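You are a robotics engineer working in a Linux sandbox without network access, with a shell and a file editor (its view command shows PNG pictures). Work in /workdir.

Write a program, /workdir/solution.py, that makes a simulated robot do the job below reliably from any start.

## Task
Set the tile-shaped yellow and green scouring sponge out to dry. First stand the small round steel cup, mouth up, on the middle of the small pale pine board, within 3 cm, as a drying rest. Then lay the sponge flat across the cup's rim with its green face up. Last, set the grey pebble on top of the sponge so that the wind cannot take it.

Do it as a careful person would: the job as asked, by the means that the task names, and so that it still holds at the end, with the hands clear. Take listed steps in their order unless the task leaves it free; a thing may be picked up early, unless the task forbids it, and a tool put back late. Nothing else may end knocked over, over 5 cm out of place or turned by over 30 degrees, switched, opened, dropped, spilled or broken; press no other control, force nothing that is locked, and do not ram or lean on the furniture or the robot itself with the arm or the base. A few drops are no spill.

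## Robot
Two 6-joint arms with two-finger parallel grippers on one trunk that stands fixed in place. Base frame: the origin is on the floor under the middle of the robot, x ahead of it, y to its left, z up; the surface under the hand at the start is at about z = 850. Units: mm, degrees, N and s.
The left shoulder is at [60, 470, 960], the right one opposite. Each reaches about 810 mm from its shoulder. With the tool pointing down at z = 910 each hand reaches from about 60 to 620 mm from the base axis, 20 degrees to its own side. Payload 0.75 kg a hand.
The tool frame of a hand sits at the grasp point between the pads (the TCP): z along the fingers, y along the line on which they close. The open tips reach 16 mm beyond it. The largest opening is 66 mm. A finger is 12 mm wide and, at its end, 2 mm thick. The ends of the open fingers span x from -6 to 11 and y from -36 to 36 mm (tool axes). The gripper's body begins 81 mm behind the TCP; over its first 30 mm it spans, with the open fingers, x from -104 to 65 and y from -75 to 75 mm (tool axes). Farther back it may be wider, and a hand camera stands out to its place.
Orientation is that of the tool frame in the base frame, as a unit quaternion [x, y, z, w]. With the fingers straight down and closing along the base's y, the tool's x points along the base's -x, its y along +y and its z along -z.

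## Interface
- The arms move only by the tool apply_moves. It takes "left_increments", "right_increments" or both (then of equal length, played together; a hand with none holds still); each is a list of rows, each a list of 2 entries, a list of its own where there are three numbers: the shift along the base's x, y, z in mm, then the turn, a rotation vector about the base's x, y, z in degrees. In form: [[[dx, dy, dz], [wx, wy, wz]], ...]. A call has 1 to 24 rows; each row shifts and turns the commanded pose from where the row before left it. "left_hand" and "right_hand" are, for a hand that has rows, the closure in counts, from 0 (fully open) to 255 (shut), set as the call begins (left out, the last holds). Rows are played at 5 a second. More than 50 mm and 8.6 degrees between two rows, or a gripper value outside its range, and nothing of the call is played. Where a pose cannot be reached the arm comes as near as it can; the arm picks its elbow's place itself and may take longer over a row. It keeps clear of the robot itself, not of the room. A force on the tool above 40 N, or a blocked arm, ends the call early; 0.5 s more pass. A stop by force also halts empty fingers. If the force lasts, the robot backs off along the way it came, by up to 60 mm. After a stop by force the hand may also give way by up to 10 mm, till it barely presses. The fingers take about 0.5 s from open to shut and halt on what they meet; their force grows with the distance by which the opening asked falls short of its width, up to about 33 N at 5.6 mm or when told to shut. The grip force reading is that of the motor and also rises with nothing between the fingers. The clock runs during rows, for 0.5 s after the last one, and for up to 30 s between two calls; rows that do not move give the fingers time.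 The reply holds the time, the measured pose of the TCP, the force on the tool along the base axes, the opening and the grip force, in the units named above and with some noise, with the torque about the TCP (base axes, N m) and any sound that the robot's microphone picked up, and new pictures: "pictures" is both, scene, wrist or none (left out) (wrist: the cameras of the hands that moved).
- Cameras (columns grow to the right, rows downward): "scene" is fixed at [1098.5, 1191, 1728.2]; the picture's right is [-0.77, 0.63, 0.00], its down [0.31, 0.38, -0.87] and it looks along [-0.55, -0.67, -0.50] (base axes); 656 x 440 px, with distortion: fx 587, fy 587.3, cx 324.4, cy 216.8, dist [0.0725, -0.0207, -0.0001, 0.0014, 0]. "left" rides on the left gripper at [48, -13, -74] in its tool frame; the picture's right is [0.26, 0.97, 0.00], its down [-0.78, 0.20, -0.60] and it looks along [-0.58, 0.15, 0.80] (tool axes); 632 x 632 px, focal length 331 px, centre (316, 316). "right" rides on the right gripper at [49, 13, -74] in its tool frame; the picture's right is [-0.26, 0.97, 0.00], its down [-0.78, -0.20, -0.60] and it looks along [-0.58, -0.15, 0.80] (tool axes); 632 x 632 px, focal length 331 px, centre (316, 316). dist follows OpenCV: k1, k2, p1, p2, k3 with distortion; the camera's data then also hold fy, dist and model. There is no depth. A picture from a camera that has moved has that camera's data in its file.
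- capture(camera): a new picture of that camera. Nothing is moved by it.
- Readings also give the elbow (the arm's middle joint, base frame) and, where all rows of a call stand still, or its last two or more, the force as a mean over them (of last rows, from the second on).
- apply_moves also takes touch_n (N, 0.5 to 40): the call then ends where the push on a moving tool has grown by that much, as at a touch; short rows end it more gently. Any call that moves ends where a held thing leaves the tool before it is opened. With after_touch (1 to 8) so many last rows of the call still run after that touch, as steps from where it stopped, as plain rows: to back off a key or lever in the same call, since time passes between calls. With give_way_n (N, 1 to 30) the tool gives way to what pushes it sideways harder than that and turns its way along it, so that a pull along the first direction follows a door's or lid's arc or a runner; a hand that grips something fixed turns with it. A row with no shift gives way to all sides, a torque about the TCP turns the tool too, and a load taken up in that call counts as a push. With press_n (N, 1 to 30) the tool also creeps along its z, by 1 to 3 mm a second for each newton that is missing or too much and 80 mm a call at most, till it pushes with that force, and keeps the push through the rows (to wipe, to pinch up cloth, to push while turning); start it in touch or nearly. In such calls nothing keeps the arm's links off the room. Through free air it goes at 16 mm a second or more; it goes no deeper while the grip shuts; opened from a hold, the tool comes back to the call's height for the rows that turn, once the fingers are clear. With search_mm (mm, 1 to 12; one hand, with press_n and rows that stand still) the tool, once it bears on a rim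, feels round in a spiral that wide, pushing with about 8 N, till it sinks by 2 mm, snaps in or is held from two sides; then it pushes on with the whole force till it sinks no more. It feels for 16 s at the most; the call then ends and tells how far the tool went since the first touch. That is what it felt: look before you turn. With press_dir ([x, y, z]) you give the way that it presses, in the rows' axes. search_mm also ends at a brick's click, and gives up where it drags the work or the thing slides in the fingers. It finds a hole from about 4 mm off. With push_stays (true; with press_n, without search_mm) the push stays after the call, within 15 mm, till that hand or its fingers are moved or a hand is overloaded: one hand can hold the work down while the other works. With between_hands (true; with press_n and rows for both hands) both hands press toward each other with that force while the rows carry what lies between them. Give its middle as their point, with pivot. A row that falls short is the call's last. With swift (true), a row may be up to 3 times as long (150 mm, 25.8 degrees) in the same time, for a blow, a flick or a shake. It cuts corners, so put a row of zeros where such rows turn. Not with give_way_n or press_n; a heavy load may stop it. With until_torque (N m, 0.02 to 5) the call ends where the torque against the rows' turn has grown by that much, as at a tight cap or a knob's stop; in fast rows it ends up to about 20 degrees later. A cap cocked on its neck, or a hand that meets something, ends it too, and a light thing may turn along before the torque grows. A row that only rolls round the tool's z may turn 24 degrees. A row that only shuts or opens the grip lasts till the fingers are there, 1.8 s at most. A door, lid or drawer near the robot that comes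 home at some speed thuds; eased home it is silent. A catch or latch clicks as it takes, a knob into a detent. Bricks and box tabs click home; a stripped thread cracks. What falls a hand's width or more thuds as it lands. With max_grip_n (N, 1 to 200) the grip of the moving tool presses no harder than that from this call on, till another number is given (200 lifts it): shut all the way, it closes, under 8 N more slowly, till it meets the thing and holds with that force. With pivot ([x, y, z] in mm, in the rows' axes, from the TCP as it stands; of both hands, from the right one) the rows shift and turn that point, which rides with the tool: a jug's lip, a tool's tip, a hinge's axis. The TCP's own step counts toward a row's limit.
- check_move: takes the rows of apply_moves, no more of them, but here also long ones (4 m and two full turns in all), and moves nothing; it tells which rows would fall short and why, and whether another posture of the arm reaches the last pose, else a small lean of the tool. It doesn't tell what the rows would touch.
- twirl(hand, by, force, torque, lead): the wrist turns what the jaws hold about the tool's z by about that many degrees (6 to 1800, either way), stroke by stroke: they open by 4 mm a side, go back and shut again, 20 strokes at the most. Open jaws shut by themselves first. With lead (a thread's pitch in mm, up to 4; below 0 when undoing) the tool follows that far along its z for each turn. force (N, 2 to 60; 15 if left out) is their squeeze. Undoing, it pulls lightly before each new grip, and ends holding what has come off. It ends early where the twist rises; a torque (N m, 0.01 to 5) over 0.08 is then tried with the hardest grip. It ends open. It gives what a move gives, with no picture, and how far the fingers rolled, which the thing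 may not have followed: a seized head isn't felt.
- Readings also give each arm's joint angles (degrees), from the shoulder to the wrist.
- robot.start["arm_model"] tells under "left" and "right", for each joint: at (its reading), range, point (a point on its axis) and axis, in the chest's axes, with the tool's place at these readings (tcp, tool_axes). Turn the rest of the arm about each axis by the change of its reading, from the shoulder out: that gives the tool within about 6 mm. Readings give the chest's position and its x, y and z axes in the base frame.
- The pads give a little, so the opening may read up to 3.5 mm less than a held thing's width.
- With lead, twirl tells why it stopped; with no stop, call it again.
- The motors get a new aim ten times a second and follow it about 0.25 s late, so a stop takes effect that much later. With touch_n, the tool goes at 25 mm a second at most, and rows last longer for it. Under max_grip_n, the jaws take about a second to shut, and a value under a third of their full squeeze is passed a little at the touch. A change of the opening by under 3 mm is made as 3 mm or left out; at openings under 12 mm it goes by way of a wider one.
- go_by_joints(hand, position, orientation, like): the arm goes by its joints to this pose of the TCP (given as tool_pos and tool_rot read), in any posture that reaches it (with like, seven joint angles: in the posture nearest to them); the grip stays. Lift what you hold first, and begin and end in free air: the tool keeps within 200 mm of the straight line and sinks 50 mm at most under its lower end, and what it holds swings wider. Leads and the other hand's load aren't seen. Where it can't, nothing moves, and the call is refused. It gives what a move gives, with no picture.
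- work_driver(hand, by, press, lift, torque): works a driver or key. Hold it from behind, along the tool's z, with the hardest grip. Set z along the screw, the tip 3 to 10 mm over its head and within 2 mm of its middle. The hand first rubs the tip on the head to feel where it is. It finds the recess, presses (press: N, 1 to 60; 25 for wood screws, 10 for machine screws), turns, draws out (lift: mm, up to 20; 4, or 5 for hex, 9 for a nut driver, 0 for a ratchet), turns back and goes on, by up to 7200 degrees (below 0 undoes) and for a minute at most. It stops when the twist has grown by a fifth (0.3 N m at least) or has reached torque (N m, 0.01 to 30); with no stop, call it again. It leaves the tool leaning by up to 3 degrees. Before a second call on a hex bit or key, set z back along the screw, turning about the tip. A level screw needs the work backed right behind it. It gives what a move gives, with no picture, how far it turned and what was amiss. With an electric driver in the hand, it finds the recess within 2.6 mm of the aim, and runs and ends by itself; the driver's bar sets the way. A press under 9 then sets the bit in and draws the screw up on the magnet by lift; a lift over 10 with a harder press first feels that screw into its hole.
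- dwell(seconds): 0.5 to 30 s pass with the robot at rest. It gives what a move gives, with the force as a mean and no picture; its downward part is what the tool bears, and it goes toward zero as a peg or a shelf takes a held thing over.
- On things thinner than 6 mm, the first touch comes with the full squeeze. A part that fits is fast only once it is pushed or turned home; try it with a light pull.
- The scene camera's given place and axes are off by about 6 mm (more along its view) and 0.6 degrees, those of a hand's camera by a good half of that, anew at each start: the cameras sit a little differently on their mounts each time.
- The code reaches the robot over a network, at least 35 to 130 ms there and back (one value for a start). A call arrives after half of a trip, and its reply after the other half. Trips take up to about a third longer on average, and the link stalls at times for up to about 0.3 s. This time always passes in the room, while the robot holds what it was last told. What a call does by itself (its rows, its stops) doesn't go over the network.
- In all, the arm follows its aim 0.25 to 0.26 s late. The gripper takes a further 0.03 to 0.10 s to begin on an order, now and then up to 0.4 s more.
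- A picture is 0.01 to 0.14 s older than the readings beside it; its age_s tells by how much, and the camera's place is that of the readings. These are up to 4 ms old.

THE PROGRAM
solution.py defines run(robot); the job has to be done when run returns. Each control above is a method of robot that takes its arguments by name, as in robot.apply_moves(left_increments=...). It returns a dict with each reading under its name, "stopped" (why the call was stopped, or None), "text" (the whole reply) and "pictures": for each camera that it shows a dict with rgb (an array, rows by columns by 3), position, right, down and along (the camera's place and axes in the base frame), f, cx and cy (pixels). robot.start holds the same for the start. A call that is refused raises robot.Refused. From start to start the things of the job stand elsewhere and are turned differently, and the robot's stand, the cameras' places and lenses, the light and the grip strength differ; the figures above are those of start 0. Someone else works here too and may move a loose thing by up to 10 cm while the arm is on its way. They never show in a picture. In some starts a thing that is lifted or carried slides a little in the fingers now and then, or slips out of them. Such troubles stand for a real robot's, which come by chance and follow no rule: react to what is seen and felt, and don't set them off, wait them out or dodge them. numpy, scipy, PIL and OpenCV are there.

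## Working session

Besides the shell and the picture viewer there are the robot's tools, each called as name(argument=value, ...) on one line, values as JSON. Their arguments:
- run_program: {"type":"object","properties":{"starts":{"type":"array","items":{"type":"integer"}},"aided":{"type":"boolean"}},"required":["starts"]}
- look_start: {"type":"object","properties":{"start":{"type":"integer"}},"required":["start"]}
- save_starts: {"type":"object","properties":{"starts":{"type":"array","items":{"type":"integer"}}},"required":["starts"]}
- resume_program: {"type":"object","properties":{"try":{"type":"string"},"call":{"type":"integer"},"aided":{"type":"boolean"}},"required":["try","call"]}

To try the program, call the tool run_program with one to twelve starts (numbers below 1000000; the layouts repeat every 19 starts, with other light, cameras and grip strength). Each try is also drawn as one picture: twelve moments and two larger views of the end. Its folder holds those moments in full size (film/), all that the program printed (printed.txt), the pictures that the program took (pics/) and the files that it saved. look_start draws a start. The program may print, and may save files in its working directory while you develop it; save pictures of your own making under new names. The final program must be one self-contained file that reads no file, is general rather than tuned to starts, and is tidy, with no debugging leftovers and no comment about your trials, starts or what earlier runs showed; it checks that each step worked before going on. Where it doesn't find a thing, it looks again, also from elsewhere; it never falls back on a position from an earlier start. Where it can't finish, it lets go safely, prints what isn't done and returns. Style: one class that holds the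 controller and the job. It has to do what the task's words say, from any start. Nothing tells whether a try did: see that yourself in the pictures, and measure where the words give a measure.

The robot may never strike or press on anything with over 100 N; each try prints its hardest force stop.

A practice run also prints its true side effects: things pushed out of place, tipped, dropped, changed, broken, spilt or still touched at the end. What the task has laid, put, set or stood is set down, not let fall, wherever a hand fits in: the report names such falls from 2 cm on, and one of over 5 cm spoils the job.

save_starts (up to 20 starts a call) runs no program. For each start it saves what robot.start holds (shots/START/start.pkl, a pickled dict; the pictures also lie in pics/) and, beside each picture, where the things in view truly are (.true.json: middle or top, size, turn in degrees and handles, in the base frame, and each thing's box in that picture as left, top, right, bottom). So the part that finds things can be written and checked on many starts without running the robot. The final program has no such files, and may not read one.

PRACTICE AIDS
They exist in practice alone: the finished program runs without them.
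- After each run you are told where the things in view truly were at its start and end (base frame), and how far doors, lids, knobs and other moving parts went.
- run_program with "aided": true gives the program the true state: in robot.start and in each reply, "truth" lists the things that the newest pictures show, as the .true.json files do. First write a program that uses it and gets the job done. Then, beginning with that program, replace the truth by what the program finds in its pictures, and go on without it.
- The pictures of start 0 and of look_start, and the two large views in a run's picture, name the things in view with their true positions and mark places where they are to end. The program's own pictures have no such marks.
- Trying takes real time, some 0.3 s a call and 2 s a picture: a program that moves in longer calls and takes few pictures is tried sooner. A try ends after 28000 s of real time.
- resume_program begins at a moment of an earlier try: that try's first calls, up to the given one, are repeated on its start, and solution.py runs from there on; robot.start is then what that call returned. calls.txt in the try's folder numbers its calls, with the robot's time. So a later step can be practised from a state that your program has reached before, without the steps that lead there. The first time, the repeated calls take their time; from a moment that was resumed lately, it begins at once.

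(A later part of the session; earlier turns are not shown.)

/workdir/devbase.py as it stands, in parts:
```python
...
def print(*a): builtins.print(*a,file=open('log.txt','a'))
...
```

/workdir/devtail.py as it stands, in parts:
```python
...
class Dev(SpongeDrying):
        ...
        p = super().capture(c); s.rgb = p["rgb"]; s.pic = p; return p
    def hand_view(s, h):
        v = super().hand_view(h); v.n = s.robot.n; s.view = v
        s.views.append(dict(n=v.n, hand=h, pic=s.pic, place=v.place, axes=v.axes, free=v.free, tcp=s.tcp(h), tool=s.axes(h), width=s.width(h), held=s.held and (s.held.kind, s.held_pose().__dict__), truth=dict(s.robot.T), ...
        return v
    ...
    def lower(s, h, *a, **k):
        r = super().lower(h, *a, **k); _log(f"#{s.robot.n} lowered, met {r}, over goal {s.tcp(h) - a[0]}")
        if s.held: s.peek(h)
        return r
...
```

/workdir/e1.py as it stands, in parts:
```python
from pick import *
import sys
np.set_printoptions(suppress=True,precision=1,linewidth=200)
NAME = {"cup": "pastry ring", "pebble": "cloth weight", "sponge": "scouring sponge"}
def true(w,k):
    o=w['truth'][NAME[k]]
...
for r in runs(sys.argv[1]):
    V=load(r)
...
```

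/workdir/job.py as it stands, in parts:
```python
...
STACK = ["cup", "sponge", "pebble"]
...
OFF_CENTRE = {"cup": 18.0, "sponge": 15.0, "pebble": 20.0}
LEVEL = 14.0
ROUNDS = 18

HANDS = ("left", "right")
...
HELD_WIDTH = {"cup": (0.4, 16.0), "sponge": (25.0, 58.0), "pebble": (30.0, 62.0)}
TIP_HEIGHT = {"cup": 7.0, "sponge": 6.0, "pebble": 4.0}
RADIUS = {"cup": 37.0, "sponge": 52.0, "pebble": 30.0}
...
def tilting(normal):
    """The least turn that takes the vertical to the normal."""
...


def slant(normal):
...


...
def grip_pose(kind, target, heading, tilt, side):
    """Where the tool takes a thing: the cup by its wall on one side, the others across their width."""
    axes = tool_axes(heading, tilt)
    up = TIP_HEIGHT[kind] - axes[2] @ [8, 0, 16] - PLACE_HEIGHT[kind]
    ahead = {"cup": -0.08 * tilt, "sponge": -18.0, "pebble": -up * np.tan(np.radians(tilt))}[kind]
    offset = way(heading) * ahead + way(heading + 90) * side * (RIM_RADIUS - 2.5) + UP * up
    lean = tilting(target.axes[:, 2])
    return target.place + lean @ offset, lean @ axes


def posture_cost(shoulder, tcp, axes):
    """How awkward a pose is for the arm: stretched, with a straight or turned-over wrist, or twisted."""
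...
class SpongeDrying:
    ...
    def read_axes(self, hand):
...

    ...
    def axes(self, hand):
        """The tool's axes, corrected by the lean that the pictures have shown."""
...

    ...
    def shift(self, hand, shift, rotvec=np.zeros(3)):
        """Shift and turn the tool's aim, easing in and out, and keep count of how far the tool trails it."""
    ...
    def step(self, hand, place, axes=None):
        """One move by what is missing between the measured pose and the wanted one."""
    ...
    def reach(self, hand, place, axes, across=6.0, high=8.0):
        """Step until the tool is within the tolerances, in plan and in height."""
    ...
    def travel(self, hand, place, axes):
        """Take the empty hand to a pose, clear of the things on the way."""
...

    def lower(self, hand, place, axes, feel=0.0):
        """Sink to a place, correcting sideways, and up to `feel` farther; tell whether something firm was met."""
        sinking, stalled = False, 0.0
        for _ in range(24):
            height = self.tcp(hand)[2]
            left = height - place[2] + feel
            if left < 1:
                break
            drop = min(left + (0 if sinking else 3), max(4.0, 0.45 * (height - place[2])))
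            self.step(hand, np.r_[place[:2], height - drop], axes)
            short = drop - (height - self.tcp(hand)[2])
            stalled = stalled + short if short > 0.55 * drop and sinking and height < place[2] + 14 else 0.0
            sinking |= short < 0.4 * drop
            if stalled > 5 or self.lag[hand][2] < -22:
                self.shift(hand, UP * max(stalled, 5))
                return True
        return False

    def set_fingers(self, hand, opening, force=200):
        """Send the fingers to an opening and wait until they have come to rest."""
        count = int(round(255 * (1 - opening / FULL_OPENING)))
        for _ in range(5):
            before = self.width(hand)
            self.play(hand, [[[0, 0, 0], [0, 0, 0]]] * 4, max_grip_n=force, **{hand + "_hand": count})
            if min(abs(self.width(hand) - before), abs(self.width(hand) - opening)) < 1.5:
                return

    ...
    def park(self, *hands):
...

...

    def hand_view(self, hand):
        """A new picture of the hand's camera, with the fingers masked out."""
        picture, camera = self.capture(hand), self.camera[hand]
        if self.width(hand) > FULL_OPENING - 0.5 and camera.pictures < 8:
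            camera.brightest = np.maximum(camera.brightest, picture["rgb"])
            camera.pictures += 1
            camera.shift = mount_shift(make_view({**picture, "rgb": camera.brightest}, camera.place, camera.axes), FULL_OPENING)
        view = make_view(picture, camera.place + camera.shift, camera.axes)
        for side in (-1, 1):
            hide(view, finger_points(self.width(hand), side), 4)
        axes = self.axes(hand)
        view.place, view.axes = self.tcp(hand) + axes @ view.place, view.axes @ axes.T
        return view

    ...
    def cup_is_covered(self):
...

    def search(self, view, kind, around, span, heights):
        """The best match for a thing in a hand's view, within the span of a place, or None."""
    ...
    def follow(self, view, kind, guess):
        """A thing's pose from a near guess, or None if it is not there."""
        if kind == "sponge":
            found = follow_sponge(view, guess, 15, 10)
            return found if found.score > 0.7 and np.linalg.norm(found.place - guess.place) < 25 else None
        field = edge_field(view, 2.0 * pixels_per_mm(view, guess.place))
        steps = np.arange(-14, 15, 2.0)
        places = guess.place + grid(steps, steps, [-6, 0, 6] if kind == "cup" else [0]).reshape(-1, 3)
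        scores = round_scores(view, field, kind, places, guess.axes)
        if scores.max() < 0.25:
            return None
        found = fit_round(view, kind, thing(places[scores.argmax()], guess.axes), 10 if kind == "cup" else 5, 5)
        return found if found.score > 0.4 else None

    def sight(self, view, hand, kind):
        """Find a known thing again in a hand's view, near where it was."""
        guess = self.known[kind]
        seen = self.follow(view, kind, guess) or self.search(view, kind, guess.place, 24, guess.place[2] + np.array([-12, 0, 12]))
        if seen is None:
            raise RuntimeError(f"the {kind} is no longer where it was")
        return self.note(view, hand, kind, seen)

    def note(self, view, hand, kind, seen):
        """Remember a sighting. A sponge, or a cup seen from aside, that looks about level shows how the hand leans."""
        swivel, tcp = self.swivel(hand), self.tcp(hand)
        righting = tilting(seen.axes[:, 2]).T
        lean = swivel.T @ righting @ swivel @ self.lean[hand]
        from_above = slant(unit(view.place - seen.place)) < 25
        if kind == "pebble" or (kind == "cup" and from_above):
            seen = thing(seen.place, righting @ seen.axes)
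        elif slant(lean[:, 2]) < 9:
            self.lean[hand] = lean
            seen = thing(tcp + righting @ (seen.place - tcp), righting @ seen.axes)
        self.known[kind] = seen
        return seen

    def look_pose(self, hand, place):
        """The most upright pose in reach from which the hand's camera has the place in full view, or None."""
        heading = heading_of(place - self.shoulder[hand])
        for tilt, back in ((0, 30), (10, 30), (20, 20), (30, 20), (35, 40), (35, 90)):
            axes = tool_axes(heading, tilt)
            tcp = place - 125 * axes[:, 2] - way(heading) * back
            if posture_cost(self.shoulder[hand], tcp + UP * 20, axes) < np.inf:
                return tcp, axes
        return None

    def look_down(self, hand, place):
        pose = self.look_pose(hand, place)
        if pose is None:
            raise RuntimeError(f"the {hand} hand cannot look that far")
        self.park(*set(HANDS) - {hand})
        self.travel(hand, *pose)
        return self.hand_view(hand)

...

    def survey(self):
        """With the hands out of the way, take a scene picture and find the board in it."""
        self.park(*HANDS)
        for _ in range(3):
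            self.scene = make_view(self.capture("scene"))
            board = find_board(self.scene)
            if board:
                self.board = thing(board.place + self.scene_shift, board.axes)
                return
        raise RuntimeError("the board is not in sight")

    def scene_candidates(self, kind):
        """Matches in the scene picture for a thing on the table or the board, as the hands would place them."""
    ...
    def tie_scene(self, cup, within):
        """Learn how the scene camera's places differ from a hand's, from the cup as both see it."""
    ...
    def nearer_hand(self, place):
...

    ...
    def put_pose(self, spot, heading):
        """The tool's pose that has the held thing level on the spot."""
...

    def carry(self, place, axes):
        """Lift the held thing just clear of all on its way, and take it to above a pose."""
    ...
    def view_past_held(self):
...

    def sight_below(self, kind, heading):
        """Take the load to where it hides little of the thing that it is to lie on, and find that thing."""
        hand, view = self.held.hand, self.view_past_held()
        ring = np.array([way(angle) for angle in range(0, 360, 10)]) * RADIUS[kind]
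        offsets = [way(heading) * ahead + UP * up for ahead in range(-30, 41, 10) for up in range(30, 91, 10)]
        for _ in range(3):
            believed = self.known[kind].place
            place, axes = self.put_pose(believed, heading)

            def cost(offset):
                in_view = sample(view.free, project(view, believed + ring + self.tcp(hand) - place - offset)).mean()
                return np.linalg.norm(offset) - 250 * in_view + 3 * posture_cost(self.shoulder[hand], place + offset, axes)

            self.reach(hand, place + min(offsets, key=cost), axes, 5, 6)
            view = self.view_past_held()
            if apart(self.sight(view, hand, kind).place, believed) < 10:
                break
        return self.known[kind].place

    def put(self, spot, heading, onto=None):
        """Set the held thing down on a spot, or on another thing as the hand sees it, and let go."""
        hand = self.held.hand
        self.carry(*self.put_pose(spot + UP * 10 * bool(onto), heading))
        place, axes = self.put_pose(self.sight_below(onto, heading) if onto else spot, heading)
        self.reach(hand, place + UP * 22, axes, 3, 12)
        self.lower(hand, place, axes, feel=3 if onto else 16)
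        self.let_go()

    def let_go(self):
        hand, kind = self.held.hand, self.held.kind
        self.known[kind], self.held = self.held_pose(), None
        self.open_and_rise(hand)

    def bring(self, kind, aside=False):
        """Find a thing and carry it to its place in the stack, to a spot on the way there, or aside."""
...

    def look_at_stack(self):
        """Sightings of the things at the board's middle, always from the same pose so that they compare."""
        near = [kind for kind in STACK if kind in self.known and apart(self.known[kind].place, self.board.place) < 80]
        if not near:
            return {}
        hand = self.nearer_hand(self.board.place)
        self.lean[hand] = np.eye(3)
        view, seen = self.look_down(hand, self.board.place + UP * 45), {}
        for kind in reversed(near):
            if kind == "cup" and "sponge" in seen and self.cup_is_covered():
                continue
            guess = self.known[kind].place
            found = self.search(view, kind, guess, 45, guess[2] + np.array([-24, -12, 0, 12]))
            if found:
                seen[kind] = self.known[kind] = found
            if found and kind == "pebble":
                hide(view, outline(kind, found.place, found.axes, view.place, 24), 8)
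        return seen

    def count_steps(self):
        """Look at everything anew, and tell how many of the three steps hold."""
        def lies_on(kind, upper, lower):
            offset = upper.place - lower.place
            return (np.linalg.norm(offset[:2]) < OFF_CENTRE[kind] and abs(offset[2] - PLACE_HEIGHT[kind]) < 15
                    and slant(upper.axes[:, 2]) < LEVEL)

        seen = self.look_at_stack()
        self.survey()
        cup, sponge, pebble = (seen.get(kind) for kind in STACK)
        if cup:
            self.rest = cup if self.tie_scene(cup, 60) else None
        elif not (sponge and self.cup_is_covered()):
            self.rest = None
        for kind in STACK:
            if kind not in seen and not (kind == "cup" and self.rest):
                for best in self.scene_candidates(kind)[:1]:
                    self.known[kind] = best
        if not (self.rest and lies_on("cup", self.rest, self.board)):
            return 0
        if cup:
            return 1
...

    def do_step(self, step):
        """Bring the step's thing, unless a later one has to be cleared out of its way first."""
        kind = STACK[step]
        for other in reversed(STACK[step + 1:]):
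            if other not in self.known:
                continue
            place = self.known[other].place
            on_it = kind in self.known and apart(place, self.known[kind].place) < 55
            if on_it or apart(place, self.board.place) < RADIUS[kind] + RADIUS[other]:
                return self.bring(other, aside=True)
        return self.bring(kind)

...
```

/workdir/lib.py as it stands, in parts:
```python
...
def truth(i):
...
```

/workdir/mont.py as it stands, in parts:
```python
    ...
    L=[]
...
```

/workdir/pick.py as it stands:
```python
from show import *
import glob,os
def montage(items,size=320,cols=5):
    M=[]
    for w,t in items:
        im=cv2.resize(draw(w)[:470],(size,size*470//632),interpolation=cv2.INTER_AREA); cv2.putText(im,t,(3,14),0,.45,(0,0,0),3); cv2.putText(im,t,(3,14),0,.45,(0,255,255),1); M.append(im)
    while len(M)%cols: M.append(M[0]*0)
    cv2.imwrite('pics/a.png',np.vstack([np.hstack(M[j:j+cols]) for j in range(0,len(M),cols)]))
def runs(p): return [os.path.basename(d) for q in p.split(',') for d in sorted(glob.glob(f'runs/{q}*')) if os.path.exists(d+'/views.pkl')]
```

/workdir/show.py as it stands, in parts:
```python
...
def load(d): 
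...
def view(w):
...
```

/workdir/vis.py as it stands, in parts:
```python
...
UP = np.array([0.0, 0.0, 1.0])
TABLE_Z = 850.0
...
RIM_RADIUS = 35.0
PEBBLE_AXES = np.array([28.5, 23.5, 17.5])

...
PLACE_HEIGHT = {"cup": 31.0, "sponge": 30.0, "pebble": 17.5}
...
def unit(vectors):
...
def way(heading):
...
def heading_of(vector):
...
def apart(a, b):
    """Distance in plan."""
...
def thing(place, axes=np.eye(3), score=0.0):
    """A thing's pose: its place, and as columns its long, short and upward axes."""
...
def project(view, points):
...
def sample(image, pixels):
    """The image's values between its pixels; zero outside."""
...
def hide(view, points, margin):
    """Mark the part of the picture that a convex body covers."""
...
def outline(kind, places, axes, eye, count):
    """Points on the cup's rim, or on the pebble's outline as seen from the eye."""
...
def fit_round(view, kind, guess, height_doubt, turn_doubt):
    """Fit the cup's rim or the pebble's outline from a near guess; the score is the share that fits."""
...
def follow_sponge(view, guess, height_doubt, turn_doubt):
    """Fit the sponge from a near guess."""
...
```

```bash
cd /workdir && python - <<'E'
from pick import *
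import vis
from lib import truth
np.set_printoptions(suppress=True,precision=1,linewidth=200)
print([ (truth(i)['cloth weight'].get('size')) for i in range(0,19,4)], truth(0)['cloth weight'])
def true(w,k):
    o=w['truth'][k]
    return np.mean(o['corners'],0)+UP if 'corners' in o else np.array(o['centre'])
for r in runs('005_start0,008'):
    V=load(r); last=None
    for w in V:
        ks=[f[1] for f in w['fits']]
        if ks[:2]==['pebble','sponge'] and w['fits'][0][2] and last:
            v=view(w); p=SimpleNamespace(**w['fits'][0][2]); hide(v,outline('pebble',p.place,p.axes,v.place,24),8)
            s=follow_sponge(v,SimpleNamespace(**last),15,10)
            e=(p.place-s.place)-(true(w,'cloth weight')-true(w,'scouring sponge')); ray=p.place-v.place; d=np.linalg.norm(ray)
            print(r[4:],w['n'],'sponge sc %.2f slant %.1f'%(s.score,np.degrees(np.arccos(s.axes[2,2]))),s.place-true(w,'scouring sponge'),'rel err',e,'along %.1f%%'%(100*e@ray/d/d))
        for f in w['fits']:
            if f[1]=='sponge' and f[2]: last=f[2]
# pebble sightings during one approach: along-ray error against distance
for r in runs('005_start0,008'):
    o=[]
    for w in load(r):
        for f in w['fits']:
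            if f[1]=='pebble' and f[2] and f[0]=='follow' and len(o)<3:
                ray=f[2]['place']-w['place']; d=np.linalg.norm(ray); o.append((round(d),round(float((f[2]['place']-true(w,'cloth weight'))@ray/d),1)))
    print(r[4:],o)
E
grep -h "fingers [lr].* [34][0-9]\.[0-9] F [12][0-9]" runs/008*/log.txt | awk '{printf "%s ", $4}'
```

```text
[[60.0, 50.0, 35.0], [60.0, 50.0, 35.0], [60.0, 50.0, 35.0], [60.0, 50.0, 35.0], [60.0, 50.0, 35.0]] {'name': 'cloth weight', 'centre': [379.0, 233.0, 867.0], 'size': [60.0, 50.0, 35.0], 'yaw': 81.0, 'tilt': 0, 'foot_top_z': [850.0, 885.0], 'box': [294, 275, 315, 293]}
start0 185 sponge sc 0.98 slant 6.7 [ 0.1 -5.3 -6.5] rel err [-4.  -4.3  6.2] along -4.2%
start1 147 sponge sc 1.00 slant 1.7 [ 0.3  0.3 -0.2] rel err [-4.9 -3.3  2.1] along -3.0%
start12 209 sponge sc 0.99 slant 3.3 [ 1.2  0.3 -4.3] rel err [-6.8 -4.2  5. ] along -5.0%
start2 140 sponge sc 1.00 slant 6.9 [ -8.3 -10.8  -4.5] rel err [ 0.2 -1.5  1.5] along -0.9%
start4 470 sponge sc 0.98 slant 2.2 [-1.1 -3.9 -4.2] rel err [-3.6 -5.1  2.7] along -3.2%
start4 771 sponge sc 1.00 slant 4.1 [-2.6 -4.6 -7.4] rel err [-2.7 -3.9  3.8] along -3.0%
start9 163 sponge sc 1.00 slant 4.3 [ 11.6   3.  -11.5] rel err [-3.6  2.6  5.3] along -3.6%
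start0 [(168, -1.7), (128, -3.3), (109, -4.6)]
start0 [(161, -3.0), (156, -4.5), (126, -5.1)]
start1 [(156, -7.8), (122, -8.9), (106, -9.2)]
start12 [(184, -2.8), (146, -0.3), (123, 0.6)]
start2 [(150, -9.4), (119, -10.3), (101, -11.2)]
start4 [(179, 0.8), (138, 2.8), (118, 2.5)]
start9 [(173, -5.5), (186, 2.8), (142, 2.9)]
48.5 48.8 49.0 47.8 48.4 49.0 47.4 48.3 48.3 47.9 46.6 48.0 47.5 47.9 
```

```bash
cd /workdir && python - <<'E'
s=open('vis.py').read()
s=s.replace("PEBBLE_AXES = np.array([28.5, 23.5, 17.5])","PEBBLE_AXES = np.array([29.5, 24.5, 17.8])")
open('vis.py','w').write(s)
s=open('job.py').read()
def rep(a,b):
    global s
    assert s.count(a)==1,(s.count(a),a); s=s.replace(a,b)
def swap(start, end, new):
    global s
    i=s.index(start); j=s.index(end,i) if end else len(s)
    s=s[:i]+new+s[j:]
rep('TIP_HEIGHT = {"cup": 7.0, "sponge": 6.0, "pebble": 4.0}','TIP_HEIGHT = {"cup": 7.0, "sponge": 10.0, "pebble": 6.0}')
rep('''"sponge": -18.0, "pebble": -up * np.tan(np.radians(tilt))}''','''"sponge": -22.0, "pebble": 3 - up * np.tan(np.radians(tilt))}''')

swap('    def lower(self','    def set_fingers(self','''    def lower(self, hand, place, axes, feel=0.0):
        """Sink to a place in ever shorter steps, correcting sideways; with `feel`, that much farther or until it bears."""
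        stalled = 0.0
        for _ in range(24):
            height = self.tcp(hand)[2]
            left = height - place[2] + feel
            if left < 1.2:
                return
            drop = min(left, max(4.0, 0.45 * (height - place[2])))
            slack = np.clip((self.lag[hand][2] - 5) / 2, 0, 8)
            self.step(hand, np.r_[place[:2], height - drop - slack], axes)
            short = drop - (height - self.tcp(hand)[2])
            pressing = short > 0.55 * drop and self.lag[hand][2] < -6 and height < place[2] + 14
            stalled = stalled + short if pressing else 0.0
            if stalled > (5 if feel else 10) or self.lag[hand][2] < -34:
                self.shift(hand, UP * max(stalled, 5))
                return

''')

rep('''    def hand_view(self, hand):
        """A new picture''','''    def hand_view(self, hand, as_read=False):
        """A new picture''')
rep('''        axes = self.axes(hand)
        view.place, view.axes''','''        axes = self.read_axes(hand) if as_read else self.axes(hand)
        view.place, view.axes''')

swap('        found = fit_round(view, kind, thing(places[scores.argmax()]','    def look_pose(self','''        found = fit_round(view, kind, thing(places[scores.argmax()], guess.axes), 10 if kind == "cup" else 5, 5)
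        in_view = sample(view.free, project(view, outline(kind, found.place, found.axes, view.place, 32))).mean()
        return found if found.score > max(0.25, 0.5 * in_view) else None

    def find_again(self, view, kind, span):
        guess = self.known[kind]
        return self.follow(view, kind, guess) or self.search(view, kind, guess.place, span, guess.place[2] + np.arange(-24, 13, 12))

    def sight(self, view, hand, kind):
        """Find a known thing near where it was, and remember it."""
        seen = self.find_again(view, kind, 24)
        if seen is None:
            raise RuntimeError(f"the {kind} is no longer where it was")
        return self.note(view, hand, kind, seen)

    def note(self, view, hand, kind, seen):
        """Remember a sighting. A sponge, or a whole rim seen from aside, that looks about level shows how the hand leans."""
        swivel, tcp = self.swivel(hand), self.tcp(hand)
        righting = tilting(seen.axes[:, 2]).T
        lean = swivel.T @ righting @ swivel @ self.lean[hand]
        vague_rim = kind == "cup" and (seen.score < 0.75 or slant(unit(view.place - seen.place)) < 25)
        if kind == "pebble" or (vague_rim and slant(seen.axes[:, 2]) < 10):
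            seen = thing(seen.place, righting @ seen.axes)
        elif slant(lean[:, 2]) < 9:
            self.lean[hand] = lean
            seen = thing(tcp + righting @ (seen.place - tcp), righting @ seen.axes)
        self.known[kind] = seen
        return seen

''')

swap('    def look_down(self','    def survey(self','''    def go_over(self, hand, place):
        pose = self.look_pose(hand, place)
        if pose is None:
            raise RuntimeError(f"the {hand} hand cannot look that far")
        self.park(*set(HANDS) - {hand})
        self.travel(hand, *pose)

    def look_for(self, hand, kind, around):
        """Look down on a place with one hand and search its surroundings."""
        self.go_over(hand, around)
        view, lowest = self.hand_view(hand), TABLE_Z + PLACE_HEIGHT[kind]
        seen = self.search(view, kind, around, 135, np.arange(lowest - 12, max(lowest, around[2]) + 30, 15))
        return seen and self.note(view, hand, kind, seen)

''')

swap('    def sight_below(self','    def let_go(self','''    def sight_below(self, kind, heading):
        """Take the load to where it hides little of the thing that it is to lie on, and find that thing."""
        hand, view = self.held.hand, self.view_past_held()
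        ring = np.array([way(angle) for angle in range(0, 360, 10)]) * RADIUS[kind]
        offsets = [way(heading) * ahead + UP * up for ahead in range(-30, 41, 5) for up in range(35, 86, 10)]
        for _ in range(3):
            believed = self.known[kind].place
            place, axes = self.put_pose(believed, heading)

            def cost(offset):
                in_view = sample(view.free, project(view, believed + ring + self.tcp(hand) - place - offset)).mean()
                return np.linalg.norm(offset) - 200 * in_view + 3 * posture_cost(self.shoulder[hand], place + offset, axes)

            self.reach(hand, place + min(offsets, key=cost), axes, 5, 6)
            view = self.view_past_held()
            if np.linalg.norm(self.sight(view, hand, kind).place - believed) < 10:
                break
        return self.known[kind].place

    def put(self, spot, heading, onto=None):
        """Set the held thing down on a spot, or on another thing as the hand sees it, and let go.

        On another thing it is not pressed home, so that the fingertips stay clear of that thing as they open.
        """
        hand = self.held.hand
        self.carry(*self.put_pose(spot + UP * 10 * bool(onto), heading))
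        place, axes = self.put_pose(self.sight_below(onto, heading) + UP * 2.5 if onto else spot, heading)
        self.reach(hand, np.r_[place[:2], max(self.tcp(hand)[2], place[2] + 22)], axes, 4, 25)
        self.lower(hand, place, axes, feel=0 if onto else 16)
        if self.tcp(hand)[2] > place[2] + 18:
            raise RuntimeError(f"something is in the {self.held.kind}'s way")
        self.let_go()

''')

swap('    def look_at_stack(self','    def do_step(self','''    def look_at_stack(self):
        """Sightings of the things at the board's middle, always by one hand and as it reads, so that they compare."""
        near = [kind for kind in STACK if kind in self.known and apart(self.known[kind].place, self.board.place) < 80]
        seen = {}
        for aside in (0, 45):
            missing = [kind for kind in near if kind not in seen and not (kind == "cup" and "sponge" in seen and self.cup_is_covered())]
            if not missing:
                break
            hand = self.nearer_hand(self.board.place)
            bearing = heading_of(self.board.place - self.shoulder[hand])
            self.go_over(hand, self.board.place + UP * 45 + way(bearing + 90) * aside)
            view = self.hand_view(hand, as_read=True)
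            for kind in reversed(near):
                if kind in missing and not (kind == "cup" and "sponge" in seen and self.cup_is_covered()):
                    found = self.find_again(view, kind, 45)
                    if found:
                        seen[kind] = self.known[kind] = found
                if kind == "pebble" and kind in seen:
                    hide(view, outline(kind, seen[kind].place, seen[kind].axes, view.place, 24), 8)
        return seen

    def count_steps(self):
        """Look at everything anew, and tell how many of the three steps hold."""
        def rests_on(kind, upper, lower):
            level = slant(upper.axes[:, 2]) < LEVEL
            at_height = kind == "cup" or abs(upper.place[2] - lower.place[2] - PLACE_HEIGHT[kind]) < 15
            return level and at_height and apart(upper.place, lower.place) < OFF_CENTRE[kind]

        seen = self.look_at_stack()
        self.survey()
        cup, sponge, pebble = (seen.get(kind) for kind in STACK)
        if cup:
            self.rest = cup if self.tie_scene(cup, 60) else None
        elif not (sponge and self.cup_is_covered()):
            self.rest = None
        for kind in STACK:
            if kind not in seen and not (kind == "cup" and self.cup_is_covered() and sponge):
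                for best in self.scene_candidates(kind)[:1]:
                    self.known[kind] = best
        if not (self.rest and rests_on("cup", self.rest, self.board)):
            return 0
        if cup:
            return 1
        if not rests_on("sponge", sponge, self.rest):
            return 0
        return 3 if pebble and rests_on("pebble", pebble, sponge) else 2

''')
rep('ROUNDS = 18','ROUNDS = 14')
open('job.py','w').write(s)
d=open('devtail.py').read()
d=d.replace('''    def hand_view(s, h):
        v = super().hand_view(h);''','''    def hand_view(s, h, **k):
        v = super().hand_view(h, **k);''')
d=d.replace('''lowered, met {r}, over goal''','''lowered, over goal''')
d+='ROUNDS = 7\n'
open('devtail.py','w').write(d)
E
cat vis.py job.py devtail.py > solution.py && python -c "import solution"; cat > brief.sh <<'E'
#!/bin/bash
# brief.sh RUN [from to]
awk -F'#' -v a=${2:-0} -v b=${3:-99999} '/^#/{split($2,x," "); n=x[1]} !/^      #/{if (n>=a && n<=b) print}' runs/$1/log.txt | grep -v "tie True\|fingers [lr].* F 0" | sed -e "s/array//g; s/'//g; s/ yaw [0-9]*//" | cut -c1-${W:-170}
E
chmod +x brief.sh
```

```text
(no output)
```

run_program(starts=[0,4,1,3,7,14,16,17], aided=true)

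```text
start 0: the program ran to its end; ended at 186 s after 138 calls; force stops 0; side effects: none; picture: runs/009_start0/film.png
truly, at the start (base frame, mm): pastry ring middle [557.0, 279.0, 865.0], turned -51.0 degrees; pine board middle [541.0, 7.0, 857.0], turned -96.0 degrees; scouring sponge middle [528.0, -211.0, 865.0]; cloth weight middle [379.0, 233.0, 867.0], turned 81.0 degrees
truly, at the end (base frame, mm): pastry ring middle [537.0, 11.0, 880.0], turned -92.0 degrees; pine board middle [541.0, 7.0, 857.0], turned -96.0 degrees; scouring sponge middle [532.0, 13.0, 911.0]; cloth weight middle [532.0, 13.0, 942.0], turned 126.0 degrees
Done: the cup stands on the board, the sponge lies across it and the pebble on top.

start 4: the program ran to its end; ended at 215 s after 148 calls; force stops 0; side effects: none; picture: runs/009_start4/film.png
truly, at the start (base frame, mm): pastry ring middle [554.0, 212.0, 865.0], turned 36.0 degrees; pine board middle [465.0, -19.0, 857.0], turned -122.0 degrees; scouring sponge middle [549.0, -333.0, 865.0]; cloth weight middle [439.0, 213.0, 867.0], turned -158.0 degrees
truly, at the end (base frame, mm): pastry ring middle [465.0, -18.0, 880.0], turned 14.0 degrees; pine board middle [465.0, -19.0, 857.0], turned -122.0 degrees; scouring sponge middle [471.0, -16.0, 911.0]; cloth weight middle [472.0, -16.0, 942.0], turned 121.0 degrees
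Done: the cup stands on the board, the sponge lies across it and the pebble on top.

start 1: the program ran to its end; ended at 205 s after 145 calls; force stops 0; side effects: none; picture: runs/009_start1/film.png
truly, at the start (base frame, mm): pastry ring middle [677.0, 215.0, 865.0], turned -144.0 degrees; pine board middle [553.0, -38.0, 857.0], turned 96.0 degrees; scouring sponge middle [408.0, -333.0, 865.0]; cloth weight middle [490.0, 232.0, 867.0], turned -108.0 degrees
truly, at the end (base frame, mm): pastry ring middle [551.0, -27.0, 880.0], turned -173.0 degrees; pine board middle [553.0, -38.0, 857.0], turned 96.0 degrees; scouring sponge middle [554.0, -27.0, 911.0]; cloth weight middle [556.0, -25.0, 942.0], turned -49.0 degrees
Done: the cup stands on the board, the sponge lies across it and the pebble on top.

start 3: the program ran to its end; ended at 251 s after 172 calls; force stops 0; side effects: none; picture: runs/009_start3/film.png
truly, at the start (base frame, mm): pastry ring middle [487.0, 180.0, 865.0], turned -21.0 degrees; pine board middle [478.0, -82.0, 857.0], turned 25.0 degrees; scouring sponge middle [509.0, -337.0, 865.0]; cloth weight middle [381.0, 165.0, 867.0], turned 31.0 degrees
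truly, at the end (base frame, mm): pastry ring middle [469.0, -84.0, 880.0], turned -4.0 degrees; pine board middle [478.0, -82.0, 857.0], turned 25.0 degrees; scouring sponge middle [470.0, -80.0, 911.0]; cloth weight middle [475.0, -83.0, 942.0], turned -34.0 degrees
Mishap: the pebble is no longer where it was
Done: the cup stands on the board, the sponge lies across it and the pebble on top.

start 7: the program ran to its end; ended at 230 s after 179 calls; force stops 0; side effects: none; picture: runs/009_start7/film.png
truly, at the start (base frame, mm): pastry ring middle [541.0, 185.0, 865.0], turned -172.0 degrees; pine board middle [447.0, -107.0, 857.0], turned 79.0 degrees; scouring sponge middle [375.0, -289.0, 865.0]; cloth weight middle [351.0, 132.0, 867.0], turned 75.0 degrees
truly, at the end (base frame, mm): pastry ring middle [448.0, -104.0, 880.0], turned 128.0 degrees; pine board middle [447.0, -107.0, 857.0], turned 79.0 degrees; scouring sponge middle [446.0, -105.0, 911.0]; cloth weight middle [448.0, -101.0, 942.0], turned 44.0 degrees
Mishap: the pebble slipped out of the fingers
Done: the cup stands on the board, the sponge lies across it and the pebble on top.

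start 14: the program ran to its end; ended at 230 s after 176 calls; force stops 0; side effects: none; picture: runs/009_start14/film.png
truly, at the start (base frame, mm): pastry ring middle [487.0, 139.0, 865.0], turned 28.0 degrees; pine board middle [458.0, -154.0, 857.0], turned -85.0 degrees; scouring sponge middle [335.0, -368.0, 865.0]; cloth weight middle [347.0, 106.0, 867.0], turned 0.0 degrees
truly, at the end (base frame, mm): pastry ring middle [448.0, -147.0, 880.0], turned -24.0 degrees; pine board middle [458.0, -154.0, 857.0], turned -85.0 degrees; scouring sponge middle [447.0, -147.0, 911.0]; cloth weight middle [449.0, -144.0, 942.0], turned 11.0 degrees
Done: the cup stands on the board, the sponge lies across it and the pebble on top.

start 16: the program ran to its end; ended at 204 s after 148 calls; force stops 0; side effects: none; picture: runs/009_start16/film.png
truly, at the start (base frame, mm): pastry ring middle [617.0, 218.0, 865.0], turned 111.0 degrees; pine board middle [531.0, -28.0, 857.0], turned 50.0 degrees; scouring sponge middle [491.0, -253.0, 865.0]; cloth weight middle [327.0, 194.0, 867.0], turned -127.0 degrees
truly, at the end (base frame, mm): pastry ring middle [516.0, -21.0, 880.0], turned 79.0 degrees; pine board middle [531.0, -28.0, 857.0], turned 50.0 degrees; scouring sponge middle [515.0, -19.0, 911.0]; cloth weight middle [515.0, -19.0, 942.0], turned -143.0 degrees
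Mishap: the pebble is no longer where it was
Done: the cup stands on the board, the sponge lies across it and the pebble on top.

start 17: the program ran to its end; ended at 263 s after 191 calls; force stops 0; side effects: none; picture: runs/009_start17/film.png
truly, at the start (base frame, mm): pastry ring middle [571.0, 215.0, 865.0], turned -27.0 degrees; pine board middle [572.0, -41.0, 857.0], turned 116.0 degrees; scouring sponge middle [505.0, -241.0, 865.0]; cloth weight middle [434.0, 167.0, 867.0], turned -24.0 degrees
truly, at the end (base frame, mm): pastry ring middle [572.0, -31.0, 880.0], turned 4.0 degrees; pine board middle [572.0, -41.0, 857.0], turned 116.0 degrees; scouring sponge middle [575.0, -30.0, 911.0]; cloth weight middle [575.0, -32.0, 942.0], turned -117.0 degrees
Mishap: the cup is no longer where it was
Done: the cup stands on the board, the sponge lies across it and the pebble on top.
```

```bash
cd /workdir && python e1.py 009 | sed 's/tilt.*//' | cut -c1-170; cat > mis.py <<'E'
import sys,glob,re
for d in sorted(glob.glob(f'runs/{sys.argv[1]}*')):
    L=[l.rstrip() for l in open(d+'/log.txt')]
    for i,l in enumerate(L):
        if 'TROUBLE' in l:
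            print('==',d[5:])
            pre=[x for x in L[:i] if not x.startswith('      #') and 'tie' not in x][-int(sys.argv[2]):]
            post=[x for x in L[i:] if 'search' in x or 'follow' in x or 'TRUE' in x]
            post=[x for x in post if 'TRUE' in x][:1]
            before=[x for x in L[:i] if 'TRUE' in x][-1:]
            for x in before+pre+[l]+post: print(x[:140])
E
python mis.py 009 3
```

```text
0 77 r sponge seen-true [-2.6 -7.   0.3] held-true [-2.2 -7.2 15.3] predicted [-0.4  0.2] result [-1.4  2.1 30.5] below moved [0. 0.] 
0 123 l pebble seen-true [-1.1  1.   1.8] held-true [1.8 1.2 0.6] predicted [-2.9 -0.3] result [-0.2  0.2 16.8] below moved [-0.7  0. ] 
1 81 r sponge seen-true [ 1.1 -3.9 -1.3] held-true [-2.1 -1.  16.1] predicted [ 3.2 -2.9] result [ 2.3 -4.1 30.5] below moved [0. 0.] 
1 130 l pebble seen-true [2.1 2.8 3.4] held-true [-0.8  3.   0.6] predicted [ 2.9 -0.3] result [-0.4  2.8 16.8] below moved [-0.4 -0. ] 
14 115 r sponge seen-true [1.1 4.9 1.7] held-true [ 0.2  3.9 17.3] predicted [0.9 1.1] result [-0.2  0.5 30.5] below moved [0. 0.] 
14 161 r pebble seen-true [0.6 3.6 1.1] held-true [-0.3  3.5  1.1] predicted [1.  0.1] result [ 2.9  1.2 16.8] below moved [0. 0.] 
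16 79 r sponge seen-true [ 2.6  5.  -0.7] held-true [ 0.9  2.7 16.1] predicted [1.7 2.4] result [ 1.   1.8 30.5] below moved [0. 0.] 
16 133 r pebble seen-true [3.2 4.6 0.1] held-true [ 3.   2.6 -3.6] predicted [0.2 2. ] result [-0.   0.4 16.5] below moved [-0.4 -0. ] 
17 93 r sponge seen-true [  4.   -2.  -10.8] held-true [ 1.1 -1.9 11. ] predicted [ 2.9 -0.1] result [ 3.5 -1.3 30.5] below moved [0. 0.] 
17 177 r pebble seen-true [ 2.9 -1.2 -6.5] held-true [ 3.7  0.1 -8.5] predicted [-0.8 -1.3] result [-1.8 -1.8 16.7] below moved [-0.   0.4] 
3 82 r sponge seen-true [ 1.6 -0.2 -2.6] held-true [ 0.3 -1.6 12.2] predicted [1.3 1.3] result [ 1.7  1.1 30.5] below moved [0. 0.] 
3 156 l pebble seen-true [-3.3 11.5 -1.6] held-true [-7.3  9.6 -1.6] predicted [4.  1.9] result [ 5.   2.5 16.8] below moved [0.4 0. ] 
4 86 r sponge seen-true [  2.6  -7.4 -12.7] held-true [-4.4 -4.  12.3] predicted [ 7.  -3.3] result [ 5.5 -3.1 30.2] below moved [0. 0.] 
4 133 l pebble seen-true [ 0.5  3.9 -1.6] held-true [ 0.   3.4 -4.5] predicted [0.5 0.5] result [ 1.   1.2 16.8] below moved [-0.3 -0.4] 
7 86 r sponge seen-true [-2.7 -3.  -6.5] held-true [-0.6 -4.8  0.2] predicted [-2.1  1.8] result [-1.5  0.6 30.5] below moved [0. 0.] 
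7 161 r pebble seen-true [-0.5 -3.8 -8. ] held-true [-3.2 -4.3 -8. ] predicted [2.7 0.5] result [ 3.5  1.6 16.5] below moved [0. 0.] 
== 009_start16
   TRUE cup-board [-15.    7.   30.5] sponge-cup [-0.5  2.  30.5] pebble-sponge [-188.5  213.   -58.5]
#100 follow pebble [322.2 201.6 863.8] sc 0.76 slant 0.1 yaw 55 -true [-4.8  7.6 -3.7]
#102 follow pebble NONE
#102 search pebble NONE
#102 TROUBLE RuntimeError: the pebble is no longer where it was
   TRUE cup-board [-15.    7.   30.5] sponge-cup [-0.5  2.  30.5] pebble-sponge [-117.5  144.   -58.5]
== 009_start17
   TRUE cup-board [ -1.  256.   15.5] sponge-cup [ -66.  -456.    -0.5] pebble-sponge [-71.  408.  -12.5]
#8 t=15.1 PLAN {'cost': 9.5, 'kind': 'cup', 'hand': 'left', 'tilt': 45, 'side': 1, 'take': -46.3, 'put': -24.8, 'spot': None}
#11 follow cup NONE
#11 search cup NONE
#11 TROUBLE RuntimeError: the cup is no longer where it was
   TRUE cup-board [-48.  236.   15.5] sponge-cup [ -19.  -436.    -0.5] pebble-sponge [-71.  408.  -12.5]
== 009_start3
   TRUE cup-board [-7.  -3.  30.5] sponge-cup [ 0.5  2.  30.5] pebble-sponge [-90.5 248.  -58.5]
#111 lowered, over goal [-0.4 -0.6 -1.5]
#112 follow pebble NONE
#112 search pebble NONE
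#112 TROUBLE RuntimeError: the pebble is no longer where it was
   TRUE cup-board [-7.  -3.  30.5] sponge-cup [ 0.5  2.  30.5] pebble-sponge [-90.5 248.  -58.5]
== 009_start7
   TRUE cup-board [ 1.   3.  30.5] sponge-cup [-1.5 -0.5 30.5] pebble-sponge [-95.5 236.5 -58.5]
#121 lowered, over goal [-0.1 -0.4  0.1]
#123 fingers right 47.9 F 24.2
   TEXT 0]] | stopped in row 6 (right hand): the held thing left the tool; the commanded pose is now the measured one
#124 TROUBLE RuntimeError: the pebble slipped out of the fingers
   TRUE cup-board [ 1.   3.  30.5] sponge-cup [-1.5 -0.5 30.5] pebble-sponge [-97.5 226.5 -58.5]
```

run_program(starts=[5,6,8,10,11,13,15,18,21,28,31], aided=true)

```text
start 5: the program ran to its end; ended at 194 s after 143 calls; force stops 0; side effects: none; picture: runs/010_start5/film.png
truly, at the start (base frame, mm): pastry ring middle [580.0, 144.0, 865.0], turned -35.0 degrees; pine board middle [396.0, -77.0, 857.0], turned -161.0 degrees; scouring sponge middle [377.0, -293.0, 865.0]; cloth weight middle [481.0, 155.0, 867.0], turned 143.0 degrees
truly, at the end (base frame, mm): pastry ring middle [401.0, -65.0, 880.0], turned -57.0 degrees; pine board middle [396.0, -77.0, 857.0], turned -161.0 degrees; scouring sponge middle [400.0, -67.0, 911.0]; cloth weight middle [398.0, -64.0, 942.0], turned 106.0 degrees
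Done: the cup stands on the board, the sponge lies across it and the pebble on top.

start 6: the program ran to its end; ended at 211 s after 154 calls; force stops 0; side effects: none; picture: runs/010_start6/film.png
truly, at the start (base frame, mm): pastry ring middle [625.0, 296.0, 865.0], turned -107.0 degrees; pine board middle [578.0, 30.0, 857.0], turned 175.0 degrees; scouring sponge middle [360.0, -153.0, 865.0]; cloth weight middle [400.0, 221.0, 867.0], turned 27.0 degrees
truly, at the end (base frame, mm): pastry ring middle [570.0, 33.0, 880.0], turned -125.0 degrees; pine board middle [578.0, 30.0, 857.0], turned 175.0 degrees; scouring sponge middle [571.0, 31.0, 911.0]; cloth weight middle [576.0, 30.0, 942.0], turned -65.0 degrees
Mishap: the cup is no longer where it was
Done: the cup stands on the board, the sponge lies across it and the pebble on top.

start 8: the program ran to its end; ended at 187 s after 140 calls; force stops 0; side effects: none; picture: runs/010_start8/film.png
truly, at the start (base frame, mm): pastry ring middle [495.0, 188.0, 865.0], turned -17.0 degrees; pine board middle [438.0, -95.0, 857.0], turned 110.0 degrees; scouring sponge middle [341.0, -327.0, 865.0]; cloth weight middle [340.0, 181.0, 867.0], turned -111.0 degrees
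truly, at the end (base frame, mm): pastry ring middle [435.0, -101.0, 880.0], turned -10.0 degrees; pine board middle [438.0, -95.0, 857.0], turned 110.0 degrees; scouring sponge middle [434.0, -101.0, 911.0]; cloth weight middle [432.0, -103.0, 942.0], turned -157.0 degrees
Done: the cup stands on the board, the sponge lies across it and the pebble on top.

start 10: the program ran to its end; ended at 434 s after 262 calls; force stops 0; side effects: none; picture: runs/010_start10/film.png
truly, at the start (base frame, mm): pastry ring middle [547.0, 239.0, 865.0], turned 16.0 degrees; pine board middle [525.0, -42.0, 857.0], turned -144.0 degrees; scouring sponge middle [521.0, -346.0, 865.0]; cloth weight middle [378.0, 167.0, 867.0], turned -15.0 degrees
truly, at the end (base frame, mm): pastry ring middle [547.0, 239.0, 865.0], turned 16.0 degrees; pine board middle [525.0, -42.0, 857.0], turned -144.0 degrees; scouring sponge middle [521.0, -346.0, 865.0]; cloth weight middle [378.0, 167.0, 867.0], turned -15.0 degrees
Mishap: the cup is not to be found
Mishap: the cup is not to be found
Mishap: the cup is not to be found
Mishap: the cup is not to be found
Mishap: the cup is not to be found
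Mishap: the cup is not to be found
Mishap: the cup is not to be found
Not done: the cup does not stand on the board's middle; the sponge does not lie across the cup; the pebble does not lie on the sponge

start 11: the program ran to its end; ended at 286 s after 200 calls; force stops 0; side effects: none; picture: runs/010_start11/film.png
truly, at the start (base frame, mm): pastry ring middle [539.0, 247.0, 865.0], turned -161.0 degrees; pine board middle [433.0, -62.0, 857.0], turned 0.0 degrees; scouring sponge middle [566.0, -279.0, 865.0]; cloth weight middle [392.0, 250.0, 867.0], turned 91.0 degrees
truly, at the end (base frame, mm): pastry ring middle [433.0, -62.0, 880.0], turned -176.0 degrees; pine board middle [433.0, -62.0, 857.0], turned 0.0 degrees; scouring sponge middle [431.0, -63.0, 911.0]
Mishap: the left hand does not see the cup
Mishap: no hand can carry the pebble
Mishap: no hand can carry the pebble
Mishap: no hand can carry the pebble
Not done: the pebble does not lie on the sponge

start 13: the program ran to its end; ended at 198 s after 146 calls; force stops 0; side effects: none; picture: runs/010_start13/film.png
truly, at the start (base frame, mm): pastry ring middle [541.0, 199.0, 865.0], turned -27.0 degrees; pine board middle [512.0, -33.0, 857.0], turned 124.0 degrees; scouring sponge middle [566.0, -305.0, 865.0]; cloth weight middle [352.0, 175.0, 867.0], turned -39.0 degrees
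truly, at the end (base frame, mm): pastry ring middle [511.0, -31.0, 880.0], turned -50.0 degrees; pine board middle [512.0, -33.0, 857.0], turned 124.0 degrees; scouring sponge middle [510.0, -32.0, 911.0]; cloth weight middle [511.0, -34.0, 942.0], turned -75.0 degrees
Mishap: the cup is no longer where it was
Done: the cup stands on the board, the sponge lies across it and the pebble on top.

start 15: the program ran to its end; ended at 204 s after 151 calls; force stops 0; side effects: none; picture: runs/010_start15/film.png
truly, at the start (base frame, mm): pastry ring middle [579.0, 121.0, 865.0], turned 48.0 degrees; pine board middle [448.0, -82.0, 857.0], turned 85.0 degrees; scouring sponge middle [577.0, -297.0, 865.0]; cloth weight middle [460.0, 176.0, 867.0], turned -84.0 degrees
truly, at the end (base frame, mm): pastry ring middle [439.0, -81.0, 880.0], turned 13.0 degrees; pine board middle [448.0, -82.0, 857.0], turned 85.0 degrees; scouring sponge middle [438.0, -81.0, 911.0]; cloth weight middle [437.0, -84.0, 942.0], turned -58.0 degrees
Done: the cup stands on the board, the sponge lies across it and the pebble on top.

start 18: the program ran to its end; ended at 367 s after 294 calls; force stops 0; side effects: none; picture: runs/010_start18/film.png
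truly, at the start (base frame, mm): pastry ring middle [655.0, 116.0, 865.0], turned 104.0 degrees; pine board middle [476.0, -87.0, 857.0], turned -67.0 degrees; scouring sponge middle [345.0, -328.0, 865.0]; cloth weight middle [327.0, 179.0, 867.0], turned 16.0 degrees
truly, at the end (base frame, mm): pastry ring middle [464.0, -88.0, 880.0], turned 118.0 degrees; pine board middle [476.0, -87.0, 857.0], turned -67.0 degrees; scouring sponge middle [465.0, -87.0, 911.0]; cloth weight middle [327.0, 179.0, 867.0], turned 16.0 degrees
Mishap: the cup is no longer where it was
Not done: the pebble does not lie on the sponge

start 21: the program ran to its end; ended at 236 s after 173 calls; force stops 0; side effects: none; picture: runs/010_start21/film.png
truly, at the start (base frame, mm): pastry ring middle [597.0, 109.0, 865.0], turned -150.0 degrees; pine board middle [448.0, -117.0, 857.0], turned -81.0 degrees; scouring sponge middle [340.0, -303.0, 865.0]; cloth weight middle [415.0, 239.0, 867.0], turned 23.0 degrees
truly, at the end (base frame, mm): pastry ring middle [438.0, -114.0, 880.0], turned -153.0 degrees; pine board middle [448.0, -117.0, 857.0], turned -81.0 degrees; scouring sponge middle [436.0, -114.0, 911.0]; cloth weight middle [436.0, -115.0, 942.0], turned -64.0 degrees
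Mishap: the grip missed the cup
Done: the cup stands on the board, the sponge lies across it and the pebble on top.

start 28: the program ran to its end; ended at 378 s after 282 calls; force stops 0; side effects: none; picture: runs/010_start28/film.png
truly, at the start (base frame, mm): pastry ring middle [644.0, 195.0, 865.0], turned -111.0 degrees; pine board middle [406.0, 18.0, 857.0], turned 101.0 degrees; scouring sponge middle [580.0, -268.0, 865.0]; cloth weight middle [384.0, 239.0, 867.0], turned -72.0 degrees
truly, at the end (base frame, mm): pastry ring middle [451.0, 57.0, 880.0], turned -104.0 degrees; pine board middle [406.0, 18.0, 857.0], turned 101.0 degrees; scouring sponge middle [580.0, -268.0, 865.0]; cloth weight middle [384.0, 239.0, 867.0], turned -72.0 degrees
Mishap: the cup is no longer where it was
Not done: the cup does not stand on the board's middle; the sponge does not lie across the cup; the pebble does not lie on the sponge

start 31: the program ran to its end; ended at 355 s after 280 calls; force stops 0; side effects: none; picture: runs/010_start31/film.png
truly, at the start (base frame, mm): pastry ring middle [494.0, 161.0, 865.0], turned 138.0 degrees; pine board middle [598.0, -107.0, 857.0], turned -98.0 degrees; scouring sponge middle [595.0, -288.0, 865.0]; cloth weight middle [391.0, 250.0, 867.0], turned -156.0 degrees
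truly, at the end (base frame, mm): pastry ring middle [650.0, -93.0, 880.0], turned 156.0 degrees; pine board middle [598.0, -109.0, 857.0], turned -98.0 degrees; scouring sponge middle [492.0, -160.0, 880.0]; cloth weight middle [391.0, 250.0, 867.0], turned -156.0 degrees
Mishap: the cup is no longer where it was
Not done: the cup does not stand on the board's middle; the sponge does not lie across the cup; the pebble does not lie on the sponge
```

```bash
cd /workdir && echo 10; W=150 ./brief.sh 010_start10 0 25; echo 11;  W=150 ./brief.sh 010_start11 0 200 | grep -A12 "STEPS 2" | head -24; echo 28; W=150 ./brief.sh 010_start28 20 100 | grep -v "follow\|lowered"; echo 18;  W=150 ./brief.sh 010_start18 | grep "STEPS\|TRUE" | sed 's/{.*}//'
```

```text
10
#5 STEPS 0 board [528. -43. 865.] {cup: ([548., 242., 881.]), sponge: ([ 520., -351.,  880.]), pebble: ([378., 164., 868.])} shift [0. 0. 0.] cup-boar
   TRUE cup-board [ 22.  281.   15.5] sponge-cup [ -25.8 -584.8   -0.5] pebble-sponge [-143.2  512.8  -12.5]
#5 t=7.5 PLAN {cost: 4.7, kind: cup, hand: left, tilt: 40, side: -1, take: -5.1, put: -67.6, spot: None}
#8 search cup NONE
#14 search cup NONE
#16 search cup NONE
#19 search cup NONE
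#21 search cup NONE
11
#185 STEPS 2 board [433.8 -59.7 865. ] {pebble: ([750., 224., 868.]), cup: ([429., -57., 895.]), sponge: ([438., -63., 923.])} shift [-1.2 28.3  0. ] 
   TRUE cup-board [ 0.   0.  30.5] sponge-cup [-2.5 -1.  30.5] pebble-sponge [-38.5 313.  -58.5]
#185 TROUBLE RuntimeError: no hand can carry the pebble
#188 follow sponge [437.5 -62.7 922.8] sc 1.00 slant 2.1 -true [ 7.   0.3 -3.2]
#190 STEPS 2 board [433.8 -59.7 865. ] {pebble: ([750., 224., 868.]), cup: ([429., -57., 895.]), sponge: ([438., -63., 923.])} shift [-1.2 28.3  0. ] 
   TRUE cup-board [ 0.   0.  30.5] sponge-cup [-2.5 -1.  30.5] pebble-sponge [-38.5 313.  -58.5]
#190 TROUBLE RuntimeError: no hand can carry the pebble
#193 follow sponge [437.3 -62.7 922.6] sc 1.00 slant 2.0 -true [ 6.8  0.3 -3.4]
#195 STEPS 2 board [433.8 -59.7 865. ] {pebble: ([750., 224., 868.]), cup: ([429., -57., 895.]), sponge: ([437., -63., 923.])} shift [-1.2 28.3  0. ] 
   TRUE cup-board [ 0.   0.  30.5] sponge-cup [-2.5 -1.  30.5] pebble-sponge [-38.5 313.  -58.5]
#195 TROUBLE RuntimeError: no hand can carry the pebble
#198 follow sponge [437.8 -62.9 922.8] sc 1.00 slant 2.2 -true [ 7.3  0.1 -3.2]
#200 STEPS 2 board [433.8 -59.7 865. ] {pebble: ([750., 224., 868.]), cup: ([429., -57., 895.]), sponge: ([438., -63., 923.])} shift [-1.2 28.3  0. ] 
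   TRUE cup-board [ 0.   0.  30.5] sponge-cup [-2.5 -1.  30.5] pebble-sponge [-38.5 313.  -58.5]
END t 286.1 calls 200
28
#36 fingers left 5.5 F 23.1
#63 STEPS 0 board [457.7  61.  865. ] {sponge: ([ 591., -262.,  880.]), pebble: ([395., 250., 868.]), cup: ([419.,  16., 889.])} shift [28.7 -1.   0. 
   TRUE cup-board [  3.  -11.   30.5] sponge-cup [ 171.  -275.   -15.5] pebble-sponge [-196.   507.   -12.5]
#63 t=96.6 PLAN {cost: 0.0, kind: cup, hand: left, tilt: 20, side: 1, take: -51.7, put: -45.8, spot: None}
#65 search cup [410.4   4.7 882.7] sc 0.96 slant 4.0 -true [  1.4  -2.3 -12.8]
#65 t=102.6 PLAN {cost: 0.0, kind: cup, hand: left, tilt: 20, side: 1, take: -53.6, put: -47.7, spot: None}
#85 fingers left 3.5 F 23.1
18
#5 STEPS 0 board [480. -91. 865.]  shift [0. 0. 0.] cup-boar
   TRUE cup-board [179.  203.   15.5] sponge-cup [-310.  -444.    -0.5] pebble-sponge [-18.  507.  -12.5]
#28 STEPS 0 board [ 466.3 -101.4  865. ]  shift [-7.7 -7.4  
   TRUE cup-board [132.  146.   15.5] sponge-cup [-263.  -387.    -0.5] pebble-sponge [-18.  507.  -12.5]
#73 STEPS 1 board [478.6 -78.4 865. ]  shift [-1.4 12.6  0. 
   TRUE cup-board [-12.   -1.   30.5] sponge-cup [-119.  -240.   -15.5] pebble-sponge [-18.  507.  -12.5]
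#118 STEPS 0 board [484.6 -75.4 865. ]  shift [-1.4 12.6  0. ] 
   TRUE cup-board [-12.   -1.   30.5] sponge-cup [ 2.  -2.  30.5] pebble-sponge [-139.   269.   -58.5]
#161 STEPS 1 board [471.4 -82.4 865. ]  shift [-2.6 11.6  0. ] 
   TRUE cup-board [-12.   -1.   30.5] sponge-cup [83.8 94.5 -0.5] pebble-sponge [-220.8  172.5  -27.5]
#206 STEPS 0 board [483.4 -76.4 865. ]  shift [-2.6 11.6  0. ] 
   TRUE cup-board [-12.   -1.   30.5] sponge-cup [ 0.2 -1.8 30.5] pebble-sponge [-137.2  268.8  -58.5]
#250 STEPS 1 board [470.2 -78.9 865. ]  shift [-0.8 12.1  0. ] 
   TRUE cup-board [-12.   -1.   30.5] sponge-cup [123.5  -8.8  -0.5] pebble-sponge [-260.5  275.8  -27.5]
#294 STEPS 2 board [479.2 -78.9 865. ]  shift [-0.8 12.1  0. ] 
   TRUE cup-board [-12.   -1.   30.5] sponge-cup [ 1.   1.  30.5] pebble-sponge [-138.   266.   -58.5]
```

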